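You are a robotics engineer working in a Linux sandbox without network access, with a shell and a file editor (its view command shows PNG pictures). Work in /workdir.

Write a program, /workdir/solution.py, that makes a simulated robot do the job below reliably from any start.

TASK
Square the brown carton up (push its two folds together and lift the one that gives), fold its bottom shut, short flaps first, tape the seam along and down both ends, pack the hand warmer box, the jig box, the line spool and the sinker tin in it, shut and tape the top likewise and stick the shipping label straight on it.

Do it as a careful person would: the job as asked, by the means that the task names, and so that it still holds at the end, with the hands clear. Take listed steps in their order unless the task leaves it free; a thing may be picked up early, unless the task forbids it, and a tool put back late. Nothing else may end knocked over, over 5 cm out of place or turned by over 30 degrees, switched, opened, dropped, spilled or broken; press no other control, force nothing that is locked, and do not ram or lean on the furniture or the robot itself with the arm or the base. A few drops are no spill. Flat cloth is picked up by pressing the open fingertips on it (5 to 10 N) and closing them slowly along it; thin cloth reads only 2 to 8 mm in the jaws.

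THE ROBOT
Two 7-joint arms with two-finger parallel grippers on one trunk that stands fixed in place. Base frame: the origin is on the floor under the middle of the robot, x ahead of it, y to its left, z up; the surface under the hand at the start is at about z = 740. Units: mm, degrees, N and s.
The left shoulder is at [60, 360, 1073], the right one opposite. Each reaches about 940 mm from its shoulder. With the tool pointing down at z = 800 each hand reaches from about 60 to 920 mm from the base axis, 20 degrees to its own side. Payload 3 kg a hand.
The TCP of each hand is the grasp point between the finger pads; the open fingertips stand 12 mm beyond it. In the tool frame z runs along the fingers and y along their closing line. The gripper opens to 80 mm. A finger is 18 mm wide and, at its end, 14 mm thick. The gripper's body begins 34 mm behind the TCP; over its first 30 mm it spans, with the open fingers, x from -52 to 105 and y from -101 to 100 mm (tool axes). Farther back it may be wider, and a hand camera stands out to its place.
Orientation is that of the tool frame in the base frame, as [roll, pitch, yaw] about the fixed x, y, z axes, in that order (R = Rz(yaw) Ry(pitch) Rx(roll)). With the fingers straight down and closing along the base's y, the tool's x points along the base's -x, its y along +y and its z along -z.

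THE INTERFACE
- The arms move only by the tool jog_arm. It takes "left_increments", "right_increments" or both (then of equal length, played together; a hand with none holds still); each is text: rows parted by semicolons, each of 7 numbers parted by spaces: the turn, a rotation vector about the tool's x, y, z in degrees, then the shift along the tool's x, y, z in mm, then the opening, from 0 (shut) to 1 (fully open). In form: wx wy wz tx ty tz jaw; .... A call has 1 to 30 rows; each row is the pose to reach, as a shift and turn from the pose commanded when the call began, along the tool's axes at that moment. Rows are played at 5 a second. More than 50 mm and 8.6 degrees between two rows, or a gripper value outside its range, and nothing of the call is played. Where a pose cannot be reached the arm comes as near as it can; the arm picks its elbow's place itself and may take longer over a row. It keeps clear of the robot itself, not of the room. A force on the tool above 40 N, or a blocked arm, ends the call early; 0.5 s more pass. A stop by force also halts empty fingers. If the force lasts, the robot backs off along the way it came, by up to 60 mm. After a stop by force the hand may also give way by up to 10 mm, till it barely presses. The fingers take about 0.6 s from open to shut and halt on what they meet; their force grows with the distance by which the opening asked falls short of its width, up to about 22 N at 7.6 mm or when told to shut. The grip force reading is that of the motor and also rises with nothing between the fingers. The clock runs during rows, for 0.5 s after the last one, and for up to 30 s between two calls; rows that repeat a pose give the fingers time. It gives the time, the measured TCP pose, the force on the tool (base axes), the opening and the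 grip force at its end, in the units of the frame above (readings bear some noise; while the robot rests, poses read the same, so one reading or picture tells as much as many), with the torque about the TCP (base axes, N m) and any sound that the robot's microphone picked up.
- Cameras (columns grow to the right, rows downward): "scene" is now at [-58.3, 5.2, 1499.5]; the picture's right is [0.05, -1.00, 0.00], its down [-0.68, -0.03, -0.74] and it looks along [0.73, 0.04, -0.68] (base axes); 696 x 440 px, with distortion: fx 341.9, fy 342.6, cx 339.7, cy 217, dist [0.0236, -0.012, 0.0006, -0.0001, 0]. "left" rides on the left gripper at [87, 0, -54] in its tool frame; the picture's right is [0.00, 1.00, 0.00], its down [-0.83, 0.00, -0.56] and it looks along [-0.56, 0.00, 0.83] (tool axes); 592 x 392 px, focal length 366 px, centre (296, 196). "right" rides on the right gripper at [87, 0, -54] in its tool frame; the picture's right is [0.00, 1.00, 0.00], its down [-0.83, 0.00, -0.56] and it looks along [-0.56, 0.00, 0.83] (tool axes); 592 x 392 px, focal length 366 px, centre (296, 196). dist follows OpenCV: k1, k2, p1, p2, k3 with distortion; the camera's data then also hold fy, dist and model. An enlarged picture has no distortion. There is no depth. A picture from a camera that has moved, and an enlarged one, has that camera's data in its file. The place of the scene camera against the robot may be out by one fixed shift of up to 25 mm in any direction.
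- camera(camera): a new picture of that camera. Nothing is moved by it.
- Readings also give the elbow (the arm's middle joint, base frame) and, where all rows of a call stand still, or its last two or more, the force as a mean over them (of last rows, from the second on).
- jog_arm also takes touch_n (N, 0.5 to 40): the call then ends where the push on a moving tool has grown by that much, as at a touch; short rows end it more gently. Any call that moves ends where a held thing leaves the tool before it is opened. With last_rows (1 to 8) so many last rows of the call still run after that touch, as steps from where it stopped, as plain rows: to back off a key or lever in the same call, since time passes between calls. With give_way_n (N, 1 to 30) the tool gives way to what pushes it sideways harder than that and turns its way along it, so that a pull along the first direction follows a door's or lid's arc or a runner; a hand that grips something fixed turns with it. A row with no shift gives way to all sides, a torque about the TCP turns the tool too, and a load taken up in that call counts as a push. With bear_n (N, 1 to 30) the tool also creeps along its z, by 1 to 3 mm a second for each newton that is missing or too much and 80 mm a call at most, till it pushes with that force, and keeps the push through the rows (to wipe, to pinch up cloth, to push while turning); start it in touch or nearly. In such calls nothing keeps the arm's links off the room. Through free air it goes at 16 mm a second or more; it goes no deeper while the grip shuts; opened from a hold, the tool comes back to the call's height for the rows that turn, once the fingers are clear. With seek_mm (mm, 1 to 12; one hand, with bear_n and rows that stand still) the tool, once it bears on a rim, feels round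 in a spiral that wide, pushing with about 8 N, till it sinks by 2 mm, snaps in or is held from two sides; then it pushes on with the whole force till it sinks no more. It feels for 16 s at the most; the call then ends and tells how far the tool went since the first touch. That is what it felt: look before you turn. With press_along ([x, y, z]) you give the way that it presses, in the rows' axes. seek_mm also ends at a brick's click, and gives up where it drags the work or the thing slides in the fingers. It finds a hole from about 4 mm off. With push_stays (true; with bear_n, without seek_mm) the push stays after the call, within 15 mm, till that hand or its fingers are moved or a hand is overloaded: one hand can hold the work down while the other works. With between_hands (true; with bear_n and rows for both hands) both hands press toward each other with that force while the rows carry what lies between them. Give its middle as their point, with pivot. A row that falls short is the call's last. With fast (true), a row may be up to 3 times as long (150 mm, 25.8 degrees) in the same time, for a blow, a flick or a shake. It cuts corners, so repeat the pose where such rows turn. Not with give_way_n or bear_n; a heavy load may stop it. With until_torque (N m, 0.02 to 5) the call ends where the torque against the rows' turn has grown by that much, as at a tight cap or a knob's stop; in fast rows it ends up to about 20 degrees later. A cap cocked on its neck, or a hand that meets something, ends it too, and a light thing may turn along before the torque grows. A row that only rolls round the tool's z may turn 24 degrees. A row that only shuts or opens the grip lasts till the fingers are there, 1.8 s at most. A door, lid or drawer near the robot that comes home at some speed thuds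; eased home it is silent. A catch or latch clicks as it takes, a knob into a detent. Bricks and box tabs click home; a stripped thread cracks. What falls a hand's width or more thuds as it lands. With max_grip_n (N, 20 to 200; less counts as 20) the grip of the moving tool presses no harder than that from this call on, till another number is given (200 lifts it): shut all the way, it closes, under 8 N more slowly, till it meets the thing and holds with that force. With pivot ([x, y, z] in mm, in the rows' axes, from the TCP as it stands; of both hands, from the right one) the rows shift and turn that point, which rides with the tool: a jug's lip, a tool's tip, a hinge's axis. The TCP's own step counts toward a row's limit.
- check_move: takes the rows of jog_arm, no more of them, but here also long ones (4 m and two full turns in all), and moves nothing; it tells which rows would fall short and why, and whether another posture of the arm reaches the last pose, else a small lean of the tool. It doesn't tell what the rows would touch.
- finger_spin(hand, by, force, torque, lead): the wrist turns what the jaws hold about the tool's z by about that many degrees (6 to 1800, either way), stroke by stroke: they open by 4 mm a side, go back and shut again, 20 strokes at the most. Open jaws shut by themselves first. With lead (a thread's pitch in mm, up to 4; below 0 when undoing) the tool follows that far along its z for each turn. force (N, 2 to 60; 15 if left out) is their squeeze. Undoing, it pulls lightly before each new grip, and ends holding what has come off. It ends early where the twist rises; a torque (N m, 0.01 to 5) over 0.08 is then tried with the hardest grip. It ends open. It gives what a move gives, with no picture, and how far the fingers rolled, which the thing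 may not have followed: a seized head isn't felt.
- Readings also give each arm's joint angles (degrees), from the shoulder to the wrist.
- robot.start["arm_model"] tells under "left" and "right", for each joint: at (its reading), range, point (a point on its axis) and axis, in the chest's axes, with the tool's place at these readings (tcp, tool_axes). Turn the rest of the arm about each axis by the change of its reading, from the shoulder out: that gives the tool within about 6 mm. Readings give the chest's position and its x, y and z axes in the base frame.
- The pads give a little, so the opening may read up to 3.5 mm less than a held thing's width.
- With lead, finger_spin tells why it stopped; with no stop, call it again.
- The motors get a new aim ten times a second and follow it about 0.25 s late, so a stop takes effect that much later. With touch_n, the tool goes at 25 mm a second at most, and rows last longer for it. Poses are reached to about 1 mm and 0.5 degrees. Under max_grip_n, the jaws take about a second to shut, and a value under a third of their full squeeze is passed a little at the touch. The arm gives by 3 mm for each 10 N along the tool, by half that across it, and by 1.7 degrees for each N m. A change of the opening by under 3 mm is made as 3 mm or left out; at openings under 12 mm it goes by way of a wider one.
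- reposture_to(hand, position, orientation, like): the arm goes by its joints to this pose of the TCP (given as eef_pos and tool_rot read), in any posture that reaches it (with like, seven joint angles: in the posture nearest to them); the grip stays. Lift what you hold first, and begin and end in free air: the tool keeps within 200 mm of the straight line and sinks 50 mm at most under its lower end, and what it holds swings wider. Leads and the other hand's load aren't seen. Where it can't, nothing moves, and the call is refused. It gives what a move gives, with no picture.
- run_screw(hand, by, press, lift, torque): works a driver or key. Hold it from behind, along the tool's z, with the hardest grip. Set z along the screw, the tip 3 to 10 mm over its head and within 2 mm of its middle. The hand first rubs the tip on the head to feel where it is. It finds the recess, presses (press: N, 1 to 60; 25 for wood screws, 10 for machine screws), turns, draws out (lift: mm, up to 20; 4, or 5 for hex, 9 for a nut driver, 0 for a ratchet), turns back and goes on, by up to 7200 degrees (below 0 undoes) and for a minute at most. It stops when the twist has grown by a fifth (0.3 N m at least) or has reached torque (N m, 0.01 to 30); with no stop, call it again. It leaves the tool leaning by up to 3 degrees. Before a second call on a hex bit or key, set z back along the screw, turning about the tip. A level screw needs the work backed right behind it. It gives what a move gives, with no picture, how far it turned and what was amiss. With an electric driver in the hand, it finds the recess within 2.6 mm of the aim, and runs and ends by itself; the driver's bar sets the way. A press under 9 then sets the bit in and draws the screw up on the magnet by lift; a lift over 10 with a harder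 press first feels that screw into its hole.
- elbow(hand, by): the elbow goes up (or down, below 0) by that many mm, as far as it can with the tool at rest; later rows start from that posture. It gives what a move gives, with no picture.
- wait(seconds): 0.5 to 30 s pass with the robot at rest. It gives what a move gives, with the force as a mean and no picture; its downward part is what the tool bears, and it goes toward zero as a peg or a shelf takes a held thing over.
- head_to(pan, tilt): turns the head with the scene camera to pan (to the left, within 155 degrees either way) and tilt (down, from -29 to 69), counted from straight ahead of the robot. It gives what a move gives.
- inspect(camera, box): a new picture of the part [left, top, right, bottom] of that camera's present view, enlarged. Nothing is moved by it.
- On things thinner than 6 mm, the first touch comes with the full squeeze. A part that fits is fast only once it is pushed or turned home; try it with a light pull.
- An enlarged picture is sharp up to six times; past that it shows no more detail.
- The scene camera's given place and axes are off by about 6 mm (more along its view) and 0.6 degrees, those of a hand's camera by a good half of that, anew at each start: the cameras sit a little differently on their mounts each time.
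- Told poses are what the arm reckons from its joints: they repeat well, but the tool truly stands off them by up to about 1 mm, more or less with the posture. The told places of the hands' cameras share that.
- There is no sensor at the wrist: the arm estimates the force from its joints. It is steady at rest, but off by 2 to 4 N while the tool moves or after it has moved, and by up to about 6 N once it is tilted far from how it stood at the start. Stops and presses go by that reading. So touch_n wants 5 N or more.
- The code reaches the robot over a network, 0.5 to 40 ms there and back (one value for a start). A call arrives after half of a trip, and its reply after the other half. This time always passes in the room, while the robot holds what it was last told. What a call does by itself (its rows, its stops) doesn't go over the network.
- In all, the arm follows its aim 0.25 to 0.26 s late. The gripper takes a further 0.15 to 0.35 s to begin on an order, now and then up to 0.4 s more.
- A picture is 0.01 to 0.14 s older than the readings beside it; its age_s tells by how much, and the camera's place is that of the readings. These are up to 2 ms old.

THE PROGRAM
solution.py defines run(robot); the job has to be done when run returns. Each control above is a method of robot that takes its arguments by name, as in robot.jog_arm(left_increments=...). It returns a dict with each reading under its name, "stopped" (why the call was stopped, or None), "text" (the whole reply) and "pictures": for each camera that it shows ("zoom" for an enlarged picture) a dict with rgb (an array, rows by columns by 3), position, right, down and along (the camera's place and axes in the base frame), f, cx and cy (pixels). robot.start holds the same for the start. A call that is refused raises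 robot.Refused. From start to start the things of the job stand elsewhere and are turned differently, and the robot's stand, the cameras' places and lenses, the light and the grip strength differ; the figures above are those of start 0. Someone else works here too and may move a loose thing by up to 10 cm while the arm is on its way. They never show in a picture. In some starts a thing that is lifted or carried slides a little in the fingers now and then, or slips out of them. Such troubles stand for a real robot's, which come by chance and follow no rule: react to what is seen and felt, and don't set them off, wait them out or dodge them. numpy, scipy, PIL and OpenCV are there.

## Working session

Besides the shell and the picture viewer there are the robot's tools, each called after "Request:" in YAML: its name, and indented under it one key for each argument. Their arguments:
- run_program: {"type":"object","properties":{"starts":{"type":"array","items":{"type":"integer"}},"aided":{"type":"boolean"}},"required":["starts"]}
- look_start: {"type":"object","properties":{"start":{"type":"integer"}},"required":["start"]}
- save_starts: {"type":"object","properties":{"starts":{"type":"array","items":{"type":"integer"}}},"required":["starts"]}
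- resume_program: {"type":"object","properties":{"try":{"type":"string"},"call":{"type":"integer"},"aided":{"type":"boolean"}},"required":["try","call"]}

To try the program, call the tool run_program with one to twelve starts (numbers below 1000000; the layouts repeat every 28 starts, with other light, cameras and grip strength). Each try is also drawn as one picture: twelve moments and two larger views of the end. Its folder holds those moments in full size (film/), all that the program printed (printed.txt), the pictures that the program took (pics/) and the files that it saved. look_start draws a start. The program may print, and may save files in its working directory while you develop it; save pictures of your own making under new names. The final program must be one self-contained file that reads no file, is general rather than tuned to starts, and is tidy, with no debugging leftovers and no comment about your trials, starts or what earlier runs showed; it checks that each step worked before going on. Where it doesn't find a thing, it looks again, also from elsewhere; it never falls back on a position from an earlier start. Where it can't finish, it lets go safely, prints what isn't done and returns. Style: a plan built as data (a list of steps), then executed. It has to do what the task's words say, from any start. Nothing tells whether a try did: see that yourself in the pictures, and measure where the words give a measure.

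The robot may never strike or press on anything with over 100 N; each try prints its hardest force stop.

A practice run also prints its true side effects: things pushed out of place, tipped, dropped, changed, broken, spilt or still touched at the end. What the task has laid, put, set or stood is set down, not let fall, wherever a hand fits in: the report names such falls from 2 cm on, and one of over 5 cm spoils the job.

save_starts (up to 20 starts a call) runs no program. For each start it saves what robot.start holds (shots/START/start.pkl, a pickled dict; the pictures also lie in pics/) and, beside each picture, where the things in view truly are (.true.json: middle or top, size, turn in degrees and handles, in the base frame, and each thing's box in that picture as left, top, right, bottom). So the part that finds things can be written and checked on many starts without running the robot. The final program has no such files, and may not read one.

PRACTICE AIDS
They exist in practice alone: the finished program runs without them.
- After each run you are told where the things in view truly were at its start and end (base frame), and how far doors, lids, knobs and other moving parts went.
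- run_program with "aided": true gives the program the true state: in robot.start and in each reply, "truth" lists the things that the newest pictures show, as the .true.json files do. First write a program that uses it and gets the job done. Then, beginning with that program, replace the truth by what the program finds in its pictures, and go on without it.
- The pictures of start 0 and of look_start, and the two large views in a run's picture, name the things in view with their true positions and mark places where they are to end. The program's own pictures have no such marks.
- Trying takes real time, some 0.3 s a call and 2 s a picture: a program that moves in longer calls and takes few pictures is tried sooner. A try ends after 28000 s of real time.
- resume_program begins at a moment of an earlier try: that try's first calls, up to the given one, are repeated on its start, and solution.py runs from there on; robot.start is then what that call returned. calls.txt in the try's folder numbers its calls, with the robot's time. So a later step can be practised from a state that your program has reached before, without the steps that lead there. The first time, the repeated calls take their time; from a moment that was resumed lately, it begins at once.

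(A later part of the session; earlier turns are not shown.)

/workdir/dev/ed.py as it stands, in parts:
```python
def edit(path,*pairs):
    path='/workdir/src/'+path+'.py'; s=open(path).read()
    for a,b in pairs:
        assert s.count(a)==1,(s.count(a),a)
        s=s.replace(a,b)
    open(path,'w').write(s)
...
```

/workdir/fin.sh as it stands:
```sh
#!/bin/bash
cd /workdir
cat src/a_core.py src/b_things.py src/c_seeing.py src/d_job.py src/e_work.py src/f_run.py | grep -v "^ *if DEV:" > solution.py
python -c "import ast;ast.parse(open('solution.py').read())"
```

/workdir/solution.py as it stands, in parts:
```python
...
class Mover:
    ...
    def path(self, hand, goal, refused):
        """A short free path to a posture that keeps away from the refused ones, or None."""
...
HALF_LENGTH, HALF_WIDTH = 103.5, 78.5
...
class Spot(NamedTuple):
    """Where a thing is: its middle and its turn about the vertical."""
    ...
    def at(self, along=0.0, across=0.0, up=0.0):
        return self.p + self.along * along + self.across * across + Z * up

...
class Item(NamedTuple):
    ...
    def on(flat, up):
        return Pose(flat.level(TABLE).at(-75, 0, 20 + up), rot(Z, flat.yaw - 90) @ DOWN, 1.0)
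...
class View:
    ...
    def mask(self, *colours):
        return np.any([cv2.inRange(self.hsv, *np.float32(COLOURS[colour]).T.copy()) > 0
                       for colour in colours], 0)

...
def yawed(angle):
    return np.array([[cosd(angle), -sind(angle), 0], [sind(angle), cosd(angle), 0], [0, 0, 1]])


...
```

```bash
cd /workdir; sed -n 431,850p src/e_work.py
```

```text
            if self.carton_unmoved():
                self.expect(form or self.form, spot)
                return script[1:]
            self.see_carton()
        raise Trouble("the carton doesn't stay where it is")

    def rework(self, script_for, form=None, spot=None):
        """Plays a script on the carton, and looks at what came of it."""
        self.make_room(sweep(script_for(self.carton)))
        self.mover.perform(self.ready(script_for, form, spot), True)
        self.arrive()
        self.see_carton()

    def square_up(self):
        if self.form.corner > 80:
            return
        place, offset, elsewhere = self.squaring_place()
        if elsewhere:
            self.make_room(carried(self.carton, place, flat_box), squaring_room(place, offset, 0))
            self.rework(lambda flat: drag_script(flat, place), spot=place)
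            place, offset, elsewhere = self.squaring_place()
        if elsewhere:
            raise Trouble("the flat carton isn't where it can be squared up")
        first = self.form.corner * (self.form.corner > 8)
        self.make_room(squaring_room(place, offset, first))
        script = self.ready(lambda flat: squaring_script(flat, offset, first), Form(LYING))
        flat = self.carton.level(TABLE)
        self.mover.perform(script[:1], True)
        if not self.carton_unmoved():
            raise Trouble("the carton has been moved")
        self.mover.perform(script[1:3], True)
        if not self.mover.shift("right", flat.along * 28, touch=6, step=4):
            raise Trouble("the fingers missed the carton's folds")
        travel = (self.mover.aim["right"].p - fold_lift(flat, offset, first).p) @ flat.along
        self.mover.perform(raise_fold(flat, flat._replace(p=flat.at(travel + 9)), offset, first), True)
        self.arrive()
        self.see_carton()
        if not 80 < self.form.corner < 100:
            raise Trouble("the carton's corners are at %.0f degrees" % self.form.corner)

    def stand(self, z):
        def assess(spot):
            return min(self.standing_place(spot)[0], self.slide_leans(spot)[0])

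        if self.form.z == LYING and self.standing_place(self.carton)[0] < (0 if z == UPRIGHT else -6):
            spot = self.first_fit(self.lying_places(self.site), assess, 3, 12)[1]
            if spot:
                self.slide(spot)
        if self.form.z == LYING:
            spot = (self.standing_place(self.carton)[1] or self.site).level(z)
            self.make_room(carried(self.carton, spot))
            self.rework(lambda carton: stand_script(carton, spot), Form(z), spot)
        if self.form.z != z:
            raise Trouble("the carton doesn't stand")

    def lay_down(self):
        if self.form.z == INVERTED:
            if self.lying_place(self.carton)[0] < 3:
                self.centre()
            spot = self.lying_place(self.carton)[1]
            if not spot:
                raise NoRoom("there is no place to lay the carton")
            self.make_room(carried(self.carton, spot), footprint(lying_box(spot)))
            self.rework(lambda carton: tumble_script(carton, spot), Form(LYING, 90, 90, 90), spot)
        if self.form.z != LYING:
            raise Trouble("the carton doesn't lie on its side")

    def slide_leans(self, spot):
        """The best margin for sliding the carton to a spot, and the hands' leans for it."""
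        def worth(leans):
            script = slide_script(self.carton, spot, leans)
            room = np.vstack([sweep(script), carried(self.carton, spot)[-99:]])
            return min(self.margin(script), gap_to(room, self.fixtures()))
        spot, lowest = spot.level(self.form.z), self.flaps[1::2].min()
        leans = () if lowest < -15 else (45, 25) if lowest > 60 and self.form.z != LYING else (45,)
        return max(((worth(pair), pair) for pair in itertools.product(leans, repeat=2)), default=(-math.inf, None))

    def slide(self, spot):
        spot, leans = spot.level(self.form.z), self.slide_leans(spot)[1]
        self.make_room(carried(self.carton, spot))
        self.rework(lambda carton: slide_script(carton, spot, leans, 3 + len(self.packed)), spot=spot)

    def centre(self, script_for=None, load=None):
        """Takes the carton back to its site if it has strayed, unless the script has room and reach as it is."""
        site = self.site.level(self.form.z)
        strayed = max(math.dist(self.carton.p, site.p) / 22, abs(self.carton.yaw - site.yaw) / 8)
        if strayed < 0.5:
            return
        if script_for and strayed < 2 and self.on_table(self.carton.p) > 70:
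            script, self.mover.load["right"] = script_for(self.carton), load
            margin, self.mover.load["right"] = self.margin(script), None
            if gap_to(sweep(script), self.fixtures()) > 6 and margin > 3:
                return
        if self.form.z == INVERTED and self.flaps.max() < 25:
            if self.margin(carry_script(self.carton, site)) > -4:
                self.make_room(carried(self.carton, site))
                self.rework(lambda carton: carry_script(carton, site), spot=site)
        elif self.slide_leans(site)[0] > -4:
            self.slide(site)

    def spread(self, long):
        kind, angles = ("long", slice(0, 4, 2)) if long else ("short", slice(1, 4, 2))
        most = LONG_SPREAD if long else SHORT_SPREAD
        if self.flaps[angles].max() > -33:
            self.centre()
            self.rework(lambda carton: spread_script(carton, long, most), self.form._replace(**{kind: -0.57 * most}))
        if self.flaps[angles].max() > -33:
            raise Trouble("the %s flaps don't stay apart" % kind)

    def fold(self, long):
        def script_for(carton):
            return script(carton, min(self.flaps[angles].min(), 0))

        kind, angles = ("long", slice(0, 4, 2)) if long else ("short", slice(1, 4, 2))
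        script, rest, least = (long_flaps_script, 52, 35) if long else (short_flaps_script, 87, 65)
        if self.flaps[angles].min() < least:
            self.centre(script_for)
            self.rework(script_for, self.form._replace(**{kind: rest}))
        if self.flaps[angles].min() < least:
            raise Trouble("the %s flaps don't stay folded" % kind)

    def roll_tape(self):
        """Runs the gun over the seam, feeling for the first end and keeping the roller pressed on."""
        mover = self.mover
        self.ready(taping_script, self.form._replace(long=90, short=90))
        self.check_hold("right")
        if DEV: print('drift %.0f'%drift(self.gun_seen, self.eyes.whole("right")),end=' ')
        if drift(self.gun_seen, self.eyes.whole("right")) > 9:
            raise Trouble("the tape gun has slid in the fingers")
        mover.heard.clear()
        mover.perform(tape_start_script(self.carton)[1:], True)
        carton = self.felt(self.carton, -self.carton.along)
        for push in (11, 14, 17):
            if not mover.has_heard("rip"):
                if DEV: print('push',push,end=' ')
                self.roll(*tape_press_script(carton, push))
        if not mover.has_heard("rip"):
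            mover.shift("right", carton.along * -40, step=8)
            raise Trouble("the tape's end doesn't stick")
        for k in range(len(tape_run_script(carton))):
            line = tape_run_script(carton)[k]
            climb, normal = line.pop("climb", False), line.pop("feel", None)
            rolled = self.roll(line)
            for _ in range(4 * climb):
                if (self.roller(mover.aim["right"]) - self.roller(mover.measured("right"))) @ carton.along > 5:
                    carton = carton._replace(p=carton.at(up=2.5))
                    if DEV: print('climb',end=' ')
                    mover.shift("right", Z * 2.5)
            if rolled and normal is not None:
                carton = self.felt(carton, normal)
        mover.heard.clear()
        for line in cut_script(carton):
            if not mover.has_heard("snap"):
                if DEV: print('c',end='')
                self.roll(line)
        mover.perform(tape_end_script(carton), True)
        self.arrive()

    def roll(self, line):
        """Plays a line of the taping; False if the roller caught. The tape ties the gun to the carton, so it goes on."""
        mover = self.mover
        try:
            mover.move(**line)
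        except Trouble:
            self.check_hold("right")
            return False
        return mover.gap("right") < GUN_WIDTH + 3.5

    @staticmethod
    def roller(hand):
        return hand.p + hand.R @ GUN_GRASP.R.T @ (ROLLER - GUN_GRASP.p)

    def felt(self, carton, normal):
        """The carton, shifted so that its face with this normal lies against the roller."""
        roller = self.roller(self.mover.measured("right"))
        beyond = (roller - carton.p) @ normal - (53 + ROLLER_RADIUS if normal[2] else END)
        if DEV: print('%.1f'%beyond,end=' ')
        shift = (carton.p + normal * beyond - self.carton.p) @ yawed(carton.yaw)
        return carton._replace(p=self.carton.p + yawed(carton.yaw) @ np.clip(shift, (-17, 0, -6), (12, 0, 10)))

    def bare_places(self):
        """Those parts of the seam and of the ends that show no tape."""
        views = self.see_carton()
        carton = self.carton
        places = {"the seam at %d" % along: (Z, [carton.at(along + step, 0, 53) for step in (-4, 0, 4)])
                  for along in range(-90, 91, 20)}
        for side, name in ((1, "left"), (-1, "right")):
            places["the %s end" % name] = (carton.along * side,
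                                           [carton.at(HALF_LENGTH * side, 0, 53 - down) for down in (24, 28, 32)])
        bare = []
        for name, (normal, points) in places.items():
            def squareness(view):
                return unit(view.p - points[1]) @ normal if view.shows(points[1], 20) else -1
            if max(map(squareness, views)) < 0.5:
                hand = "left" if (points[1] - carton.p) @ carton.along > 0 else "right"
                views.append(self.look_from(hand, points[1], bearing(carton.p - points[1]), 330, (50, 40)))
            view = max(views, key=squareness)
            middle, beside = (view.saturation([point + carton.across * off for point in points for off in offs])
                              for offs in ((-9, -4, 4, 9), (-52, -44, 44, 52)))
            if DEV: self.mover.robot.say('sat',name,'%.0f'%(100*(middle-beside)))
            if middle - beside < 0.07:
                bare.append(name)
        return bare

    def tape(self):
        if self.form.long < 80 or self.bare_places():
            self.centre(taping_script, gun_load(GUN_GRASP))
            self.make_room(sweep(taping_script(self.carton)))
            self.take(GUN)
            self.roll_tape()
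            self.mover.park("left")
            self.put_down(GUN)
        bare = self.bare_places()
        if bare or self.form.long < 80:
            raise Trouble("there is no tape on " + ", ".join(bare or ["the flaps"]))

    def return_gun(self):
        self.glance()
        if not self.gun_at_home:
            self.take(GUN)
            self.put(GUN, self.gun_home)

    def is_inside(self, name):
        view = self.look_from("left", self.carton.p, self.carton.yaw - 90, 330, (12, 20))
        rows, columns = np.nonzero(view.mask(ITEMS[name].colour))
        points = view.on_level(np.column_stack([columns, rows]), TABLE + 30)
        inside = standing_box(self.carton.p, self.carton.yaw, 200, 150, 100).distance(points) == 0
        return inside.sum() * (view.depth(self.carton.p - Z * 25) / view.f) ** 2 > 150

    def pack(self, name):
        mover, item = self.mover, ITEMS[name]
        if name in self.packed:
            return
        self.take(name)
        script = self.ready(lambda carton: packing_script(carton, item))
        self.check_hold("left")
        mover.perform(script[:-1], True)
        mover.move(**script[-1])
        if mover.measured("left").p[2] - packing_pose(self.carton, item).p[2] > 14:
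            raise Trouble("the hand doesn't get down into the carton")
        self.let_go("left", (item.width + 12) / 80)
        mover.shift("left", Z * 50, step=12)
        mover.shift("left", Z * 80)
        if not self.is_inside(name):
            raise Trouble("the %s isn't in the carton" % name)
        self.packed.add(name)
        self.see_carton()

    # ---- the label

    def label_place(self):
        """Where the carton is to stand for its label, which hand takes that, and on which side its camera goes."""
        def assess(option):
            spot, hold = option
            peel, lay = peel_script(self.spots[LABEL], *hold), lay_script(spot, *hold) + dab_script(spot, hold[0])
            spare = 0 if spot is self.carton else 10
            if (gap_to(sweep(peel), [carton_box(spot, 3)]) > 10 + spare and self.on_table(spot.p) > 90 + spare
                    and gap_to(sweep(lay), self.fixtures()) > spare):
                margin = min(reach[hold], self.margin(lay))
                return margin + 4 if margin < 0 or not spare else min(margin, self.slide_leans(spot)[0])

        reach = {hold: self.margin(peel_script(self.spots[LABEL], *hold)) for hold in itertools.product(HANDS, (1, -1))}
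        spots = [Spot(self.carton.p + heading(yaw) * shift, yaw)
                 for shift in range(-260, 201, 20) for yaw in (135, 120, 110, 100, 90, 80, 70)]
        spots.sort(key=lambda spot: math.dist(spot.p, self.carton.p) + 1.5 * abs(spot.yaw - self.carton.yaw))
        options = itertools.product([self.carton] + spots, [hold for hold in reach if reach[hold] > 2])
        option = self.first_fit(options, assess, 5, 60)[1]
        if not option:
            raise NoRoom("there is no room to take the label")
        return option

    def see_label(self):
        """How the label has shifted and turned in the fingers, to the other hand's camera."""
        holder = self.label_hold[0]
        hand = self.mover.measured(holder)
        sheet = [block((-LABEL_WIDTH / 2, 0, -LABEL_LENGTH / 2), (LABEL_WIDTH / 2, 0, LABEL_LENGTH / 2))]

        def model(values):
            held = held_label(*values)
            return set_at(sheet, hand.p + hand.R @ held.p, hand.R @ held.R)
        view = self.eyes.zoom(other(holder), hand.p + hand.R[:, 2] * 60, 130)
        found = fit([view], Looks(("white",), ("table", "card", "amber", "dark")), model,
                    [(0, 0, 0, 0)], (4, 3, 3, 4), 0.7, (3, 1, 1, 10))
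        if DEV: print('label',found.values.round(1),round(found.seen,2),round(found.wrong,2),end=' ')
        if found.seen < 0.2:
            self.held[holder] = self.mover.load[holder] = None
            raise Trouble("the label isn't in the fingers")
        sure = found.wrong < 0.1 and (np.abs(found.values) < (25, 20, 20, 35)).all()
        return found.values[:3] * (np.abs(found.values[:3]) > (5, 3, 2)) * sure

    def take_label(self):
        if LABEL in self.held.values():
            return
        if LABEL not in self.spots:
            self.find(LABEL)
        for _ in range(5):
            label = self.spots[LABEL]
            spot, self.label_hold = self.label_place()
            hand = self.label_hold[0]
            if spot is not self.carton:
                self.slide(spot)
                continue
            self.mover.grip(**{hand: 1.0})
            views = [self.look_from(hand, label.p, label.yaw, 260)]
            if not self.locate(LABEL, views):
                self.find(FEEDER)
                self.find(LABEL)
            elif math.dist(label.p, self.spots[LABEL].p) < 10:
                break
        else:
            raise Trouble("the way to the label doesn't come clear")
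        self.mover.perform(peel_script(self.spots[LABEL], *self.label_hold))
        self.forget(LABEL)
        self.held[hand], self.mover.load[hand] = LABEL, rod((0, 0, 20), (0, 0, 90), 40)

    def stick_label(self):
        if not self.label_laid:
            self.take_label()
        mover, hand = self.mover, self.label_hold[0]
        if self.label_laid:
            self.rework(lambda carton: [{other(hand): [dab(facing(carton, hand), -42, 110, 0.45)]},
                                        *dab_script(carton, hand)])
        else:
            self.ready(lambda carton: lay_script(carton, *self.label_hold))
            script = lay_script(self.carton, *self.label_hold, self.see_label())
            mover.move(**script[0], step=10)
            self.label_laid, self.held[hand], mover.load[hand] = True, None, None
            mover.perform(script[1:] + dab_script(self.carton, hand), True)
        views = self.see_carton()
        meant = Spot(facing(self.carton, hand).at(0, LABEL_OFFSET), self.carton.yaw)
        kind = KINDS[LABEL]._replace(looks=Looks(("white",), ("card", "amber", "table")), z=self.carton.p[2] + 53)
        stuck = fit_kind(views, kind, [meant])
        if DEV: print('stuck',stuck and ((stuck.p-meant.p)[:2].round(1),round(stuck.yaw-meant.yaw,1)),end=' ')
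        if not stuck or abs(stuck.yaw - meant.yaw) > 5 or math.dist(stuck.p[:2], meant.p[:2]) > 40:
            self.label_laid = not self.locate(LABEL, self.eyes.look(self.spots[FEEDER].p, 130))
            raise Trouble("the label doesn't lie flat and straight on the carton")

    # ---- after trouble

    def clear_hands(self):
        """Lets go of the carton and lifts the hands off the work, the one with the tape gun first."""
        mover = self.mover
        for hand in HANDS:
            if self.held[hand] and not self.holds(hand):
                self.forget(self.held[hand])
                self.held[hand] = mover.load[hand] = None
        for hand in HANDS[::-1]:
            if not self.held[hand] and mover.aim[hand].jaw < 0.3:
                mover.grip(**{hand: 0.5})
            pose = mover.aim[hand]
            if clearances(*mover.body(hand), mover.boxes()).min() < 30:
                with contextlib.suppress(Trouble, mover.robot.Refused):
                    mover.move(**{hand: [pose.backed(15).raised(15), pose.backed(30).raised(130)]}, step=20)

    def recover(self):
        self.clear_hands()
        if self.carton and self.site:
            self.see_carton()
            self.glance()
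            for name in {*ITEMS, GUN} & {*self.held.values()}:
                self.put_down(name)
            for name in {*ITEMS, GUN} - {*self.spots, *self.packed}:
                if name in ITEMS and self.form.z == UPRIGHT and self.is_inside(name):
                    self.packed.add(name)
                else:
                    self.find(name)

    def carry_out(self, title, action, *arguments):
        """Does one step of the plan, trying again after trouble; False if it can't be done."""
        self.slack = 0.0
        for attempt in range(ATTEMPTS):
            try:
                self.mover.variety = 2.0 * max(attempt - 1, 0)
                if attempt:
                    self.recover()
                action(self, *arguments)
                return True
            except (Trouble, self.mover.robot.Refused) as trouble:
                print("%s: %s" % (title, trouble))
                if DEV: print('   at #%d'%self.mover.robot.n); self.mover.robot.say('TROUBLE',trouble)
                self.slack += 4 * isinstance(trouble, NoRoom)
        return False

    def give_up(self):
        """Sets down what the hands hold, and takes them out of the way."""
        self.clear_hands()
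        for name in self.held.values():
            with contextlib.suppress(Trouble, self.mover.robot.Refused):
                if name == GUN:
                    self.put(GUN, self.gun_home)
                elif name in ITEMS:
                    self.put(name, self.free_spot(name, footprint(self.extent)))
        self.withdraw()

    def withdraw(self):
        with contextlib.suppress(Trouble, self.mover.robot.Refused):
            self.mover.park(*HANDS)


PLAN = [
    ("find the things", Job.survey),
    ("choose a place to work", Job.choose_site),
    ("square the carton up", Job.square_up),
    ("stand it bottom up", Job.stand, INVERTED),
    ("fold the short bottom flaps", Job.fold, False),
    ("fold the long bottom flaps", Job.fold, True),
    ("tape the bottom", Job.tape),
    ("lay it on its side", Job.lay_down),
    ("stand it upright", Job.stand, UPRIGHT),
    ("bend the short top flaps apart", Job.spread, False),
    ("bend the long top flaps apart", Job.spread, True),
    *[("pack the " + name, Job.pack, name) for name in ITEMS],
    ("fold the short top flaps", Job.fold, False),
    ("fold the long top flaps", Job.fold, True),
    ("tape the top", Job.tape),
    ("stick the label on", Job.stick_label),
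    ("put the tape gun back", Job.return_gun)]
```

```bash
cd /workdir; ./fin.sh; wc solution.py; awk 'length>120{print FILENAME": "FNR": "length}' solution.py; grep -n "DEV\|truth" solution.py; python - <<'E'
import ast,re,collections
s=open('solution.py').read()
t=ast.parse(s)
names=set()
for n in ast.walk(t):
    if isinstance(n,(ast.FunctionDef,ast.ClassDef)): names.add(n.name)
    elif isinstance(n,ast.Name) and isinstance(n.ctx,ast.Store): names.add(n.id)
    elif isinstance(n,ast.Attribute) and isinstance(n.ctx,ast.Store): names.add(n.attr)
    elif isinstance(n,ast.arg): names.add(n.arg)
for n in sorted(names):
    c=len(re.findall(r'\b'+re.escape(n)+r'\b',s))
    if c<2: print('unused',n)
for f in ast.walk(t):
    if isinstance(f,ast.FunctionDef):
        st={n.id for n in ast.walk(f) if isinstance(n,ast.Name) and isinstance(n.ctx,ast.Store)}|{a.arg for a in f.args.args}
        ld={n.id for n in ast.walk(f) if isinstance(n,ast.Name) and isinstance(n.ctx,ast.Load)}
        u=st-ld-{'_','self'}
        if u: print(f.name,u)
E
cat src/z_aid.py src/z_run.py
```

```text
  2639  14380 125114 solution.py
solution.py: 1393: 122
solution.py: 1902: 122
solution.py: 2376: 121
unused HALF_WIDTH
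unused run
blobs {'count'}


# ---- development only
class Log:
    STD=('time','left_','right_','left joints','right joints','chest','head pan','stops so far')
    def __init__(s,robot):
        s._r=robot; s.start=robot.start; s.Refused=robot.Refused; s.f=open('log.txt','w'); s.n=0; s.truth={}; s.hist=[]; s.mv={}; s.head=None; s.see(robot.start)
    def see(s,r):
        if 'truth' in r:
            t=r['truth']; t=t['things'] if isinstance(t,dict) else t
            for x in t:
                o=s.mv.setdefault(x['name'],x)
                if 'carton' not in x['name'] and 'centre' in x and x['name'] not in s.held() and (math.dist(o['centre'],x['centre'])>3 or abs(wrap(o['yaw']-x['yaw']))>3): s.mv[x['name']]=x; s.say('MOVED',x['name'],*x['centre'],x['yaw'])
            s.truth.update({x['name']:x for x in t}); s.now={x['name']:x for x in t}; s.hist.append((s.n,s.now))
    def held(s): return [{GUN:'blue tape gun'}.get(n,n) for n in s.job.held.values()] if 'job' in s.__dict__ else []
    def recent(s):
        return {k:v for n,T in s.hist if n>s.n-3 for k,v in T.items()}
    def say(s,*a): s.f.write('# '+' '.join(str(x) for x in a)+'\n'); s.f.flush()
    def __getattr__(s,k):
        fn=getattr(s._r,k)
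        def call(**kw):
            try: r=fn(**kw)
            except s.Refused as e:
                s.say('REFUSED',k,str(e)[:200],np.round(kw.get('like',0))); raise
            s.n+=1; s.see(r)
            if k=='camera' and kw['camera']=='scene': s.head=r['pictures']['scene']
            f=lambda v,k=1:','.join('%.0f'%(x*k) for x in v)
            st=' '.join('%s %s F%s g%.0f'%(h[0].upper(),f(r[h+'_eef_pos']),f(r[h+'_contact_force']),r[h+'_finger_gap']) for h in ('left','right')) if 'left_eef_pos' in r else ''
            ex=''
            if k=='reposture_to': ex='%s q%s d%.0f'%(kw['hand'][0],f(kw['like']),np.abs(vec(*r[kw['hand']+'_joint angles'])-kw['like']).max())
            elif k=='jog_arm': ex=' '.join('%s%d q%s'%(h[0],kw[h+'_increments'].count(';')+1,f(r[h+'_joint angles'])) for h in HANDS if h+'_increments' in kw)
            else: ex=str(kw)
            s.f.write('%d t%.0f %s %s | %s | %s\n'%(s.n,r.get('time',0),k[:3],ex,st,' / '.join(l for l in r['text'].split('\n') if not l.startswith(s.STD))[:260])); s.f.flush()
            return r
        return call
def st(m,tag=''):
    r=m.last; f=lambda v,k=1:','.join('%.0f'%(x*k) for x in v)
    print(tag,'#%d'%m.robot.n,*['%s %s F%s g%.1f'%(h[0].upper(),f(r[h+'_eef_pos']),f(r[h+'_contact_force']),r[h+'_finger_gap']) for h in HANDS],*[h[7:] for h in m.heard]); m.heard.clear()
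def angles(T):
    out=[]
    for k,v in T.items():
        if 'now' in v and abs(v['now'])>1.5 and 'wall' not in k: out.append('%s=%.0f'%(''.join(w[0] for w in k.split()[2:]),v['now']))
    if 'brown carton inside' in T: out.append('in=%d,%d,%d/%d'%(*T['brown carton inside'].get('top'),T['brown carton inside'].get('yaw')))
    return ' '.join(sorted(out))
def dproj(pic,P):
    d=np.asarray(P,float)-vec(*pic['position']); z=d@vec(*pic['along'])
    return pic['cx']+pic['f']*(d@vec(*pic['right']))/z,pic['cy']+pic['f']*(d@vec(*pic['down']))/z
def peek(m,P,half=200):
    if not hasattr(m,'pic0'): m.pic0=m.robot.camera(camera='scene')['pictures']['scene']
    pic=m.pic0; u,v=dproj(pic,P); w=half*pic['f']/np.linalg.norm(P-vec(*pic['position'])); h=w*.64
    m.robot.inspect(camera='scene',box=[int(u-w),int(v-h),int(u+w),int(v+h)]); return m.robot.now

import pickle,traceback,time,os
TN={GUN:'blue tape gun'}
class Dev(Job):
    def note(s,name,spot):
        Job.note(s,name,spot); t=s.mover.robot.now.get(TN.get(name,name)) if "now" in s.mover.robot.__dict__ else None
        if t: s.mover.robot.say('SEEN',name,(spot.p-t['centre']).round(1),round(wrap(spot.yaw-t['yaw']-90*(name in(LABEL,FEEDER)),KINDS[name].turns.stop),1))
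    def note_carton(s,form,values):
        Job.note_carton(s,form,values); T=s.mover.robot.recent(); e=''
        t=T.get('brown carton')
        if t:
            o=vec(*t['centre']); a=Spot(o,t['yaw']%180)
            if form.z!=LYING: o=o+a.across*76.75*np.sign((s.carton.p-o)@a.across)
            e='err %s %.1f'%((s.carton.p-o)[:2].round(1),wrap(s.carton.yaw-a.yaw,180))
        msg='  C %s %s'%(' '.join('%.0f'%v for v in values),e)+' '+angles(T)
        s.mover.robot.say(msg)
    def see_carton(s):
        s.lv=Job.see_carton(s); return s.lv
    def bare_places(s):
        b=Job.bare_places(s); v=s.lv[0]; o=[]
        for a in (-60,60):
            xs=np.arange(-60,61.); sat=np.array([v.saturation([s.carton.at(a+d,x,53) for d in (-4,0,4)]) for x in xs]); m=sat>np.percentile(sat,20)+.14
            o.append('%.0f/%d'%(xs[m].mean(),m.sum()) if m.any() else '-')
        print('off',*o,end=' '); return b
KEEP=('table','spots','carton','form','flaps','expected','heading_for','site','gun_home','reserved','held','grasp','extent','gun_at_home','label_hold','label_laid','packed','tipped')
def dump(v):
    if isinstance(v,tuple) and hasattr(v,'_fields'): return ('NT',type(v).__name__,[dump(x) for x in v])
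    if isinstance(v,dict): return {k:dump(x) for k,x in v.items()}
    if isinstance(v,list): return [dump(x) for x in v]
    return v
def undump(v):
    if isinstance(v,tuple) and len(v)==3 and isinstance(v[0],str) and v[0]=='NT': return globals()[v[1]](*[undump(x) for x in v[2]])
    if isinstance(v,dict): return {k:undump(x) for k,x in v.items()}
    if isinstance(v,list): return [undump(x) for x in v]
    return v
def run(robot):
    global ATTEMPTS; ATTEMPTS=TRIES
    r=Log(robot); first=0
    if RESUME:
        S=undump(pickle.load(open(RESUME,'rb'))); first=S['k']; r.n=S['n']
        r.start=dict(robot.start,pictures=S['pics'])
    job=Dev(r); job.mover.job=job; r.job=job
    if RESUME:
        for a in ('carton','heading_for'):
            if S['job'][a] and S['job'][a].p[2]==794: S['job'][a]=S['job'][a].level(UPRIGHT)
        for a in ('form','expected'):
            if S['job'][a].z==794: S['job'][a]=S['job'][a]._replace(z=UPRIGHT)
        job.__dict__.update({a:b for a,b in S['job'].items() if b is not None}); job.mover.obstacles=S['obs']; job.mover.load=S['load']; job.mover.aim=S['aim']; job.eyes.errors=S['err']
        if job.carton: job.block_carton(job.form.z,(*job.carton.p[:2],job.carton.yaw,job.form.corner,*job.flaps))
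        if AT:
            r.n=abs(AT); job.mover.aim={h:job.mover.measured(h).opened(min(1,job.mover.gap(h)/80)) for h in HANDS}
        job.eyes.frames['scene']=View('scene',S['head'],None); job.eyes.frames['scene'].correct(S['err']['scene']); r.head=S['head']
        exec(PATCH)
    for k,(title,action,*args) in enumerate(PLAN):
        if k<first: continue
        pickle.dump(dump(dict(k=k,n=r.n,job={a:getattr(job,a,None) for a in KEEP},obs=job.mover.obstacles,load=job.mover.load,aim=job.mover.aim,err=job.eyes.errors,pics=r.start['pictures'],head=r.head)),open('state%d.pkl'%k,'wb'))
        if k>LAST: break
        r.say('STEP',k,title); t0=time.time(); n0=r.n
        try:
            if AT>0 and k==first: job.recover()
            if not job.carry_out(title,action,*args):
                if GIVEUP: job.give_up()
                return
        except Exception: print(traceback.format_exc()[-700:]); return
        print('%d@%d'%(k,n0),*sorted(set(h[7:].replace('a ','') for h in job.mover.heard)),*([job.site.p[:2],round(job.site.yaw)] if k==1 else []),end='; '); job.mover.heard.clear()
_play=Mover.play
def _p(s,rows,touch):
    r=_play(s,rows,touch); j=getattr(s,'job',None)
    if j and j.held['right']==GUN and 'right' in rows and GUNLOG:
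        c=j.carton; f=lambda h:(h.p+h.R@j.grasp.R.T@(ROLLER-j.grasp.p)-c.at(up=53))@np.column_stack([c.along,c.across,Z])
        F=s.force('right')@np.column_stack([c.along,c.across,Z])
        if np.linalg.norm(f(s.aim['right']))<170: print('   ro',f(s.measured('right')).round().astype(int),'aim',f(s.aim['right']).round().astype(int),'F',F.round().astype(int),'g',s.gap('right'),*[l[7:] for l in s.last['text'].split('\n') if l.startswith('heard')])
    return r
Mover.play=_p
GUNLOG=False; GIVEUP=False
DEV=True
```

```bash
cd /workdir; mkdir -p dev/old; mv src/x*.py dev/old/; cat dev/ed.py; python - <<'E'
import sys; sys.path.insert(0,'dev')
from ed import edit
edit('b_things',("HALF_LENGTH, HALF_WIDTH = 103.5, 78.5\n","HALF_LENGTH = 103.5\n"))
edit('c_seeing',("        count, _, stats, middles = cv2.connectedComponentsWithStats(np.uint8(self.mask(*colours)))","        _, _, stats, middles = cv2.connectedComponentsWithStats(np.uint8(self.mask(*colours)))"),
("        return [Spot(point - yawed(yaw) @ patch, yaw) for point in points for patch in self.patches for yaw in self.turns]",
"        return [Spot(point - yawed(yaw) @ patch, yaw)\n                for point in points for patch in self.patches for yaw in self.turns]"))
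edit('e_work',("        places = [now._replace(p=now.at(*shift)) for shift in itertools.product(range(-200, 201, 20), range(-90, 61, 15))]",
"        places = [now._replace(p=now.at(along, across))\n                  for along in range(-200, 201, 20) for across in range(-90, 61, 15)]"),
('''"""Plays a line of the taping; False if the roller caught. The tape ties the gun to the carton, so it goes on."""''',
'''"""Plays a line of the taping; False if the roller caught. The tape ties the gun down, so it goes on."""'''))
E
./fin.sh; awk 'length>120{print FILENAME": "FNR": "length}' solution.py
```

```text
def edit(path,*pairs):
    path='/workdir/src/'+path+'.py'; s=open(path).read()
    for a,b in pairs:
        assert s.count(a)==1,(s.count(a),a)
        s=s.replace(a,b)
    open(path,'w').write(s)
def cut(path,start,end,new=''):
    path='/workdir/src/'+path+'.py'; s=open(path).read()
    assert s.count(start)==1,(s.count(start),start)
    i=s.index(start); j=s.index(end,i+1) if end else len(s)
    open(path,'w').write(s[:i]+new+s[j:])
```

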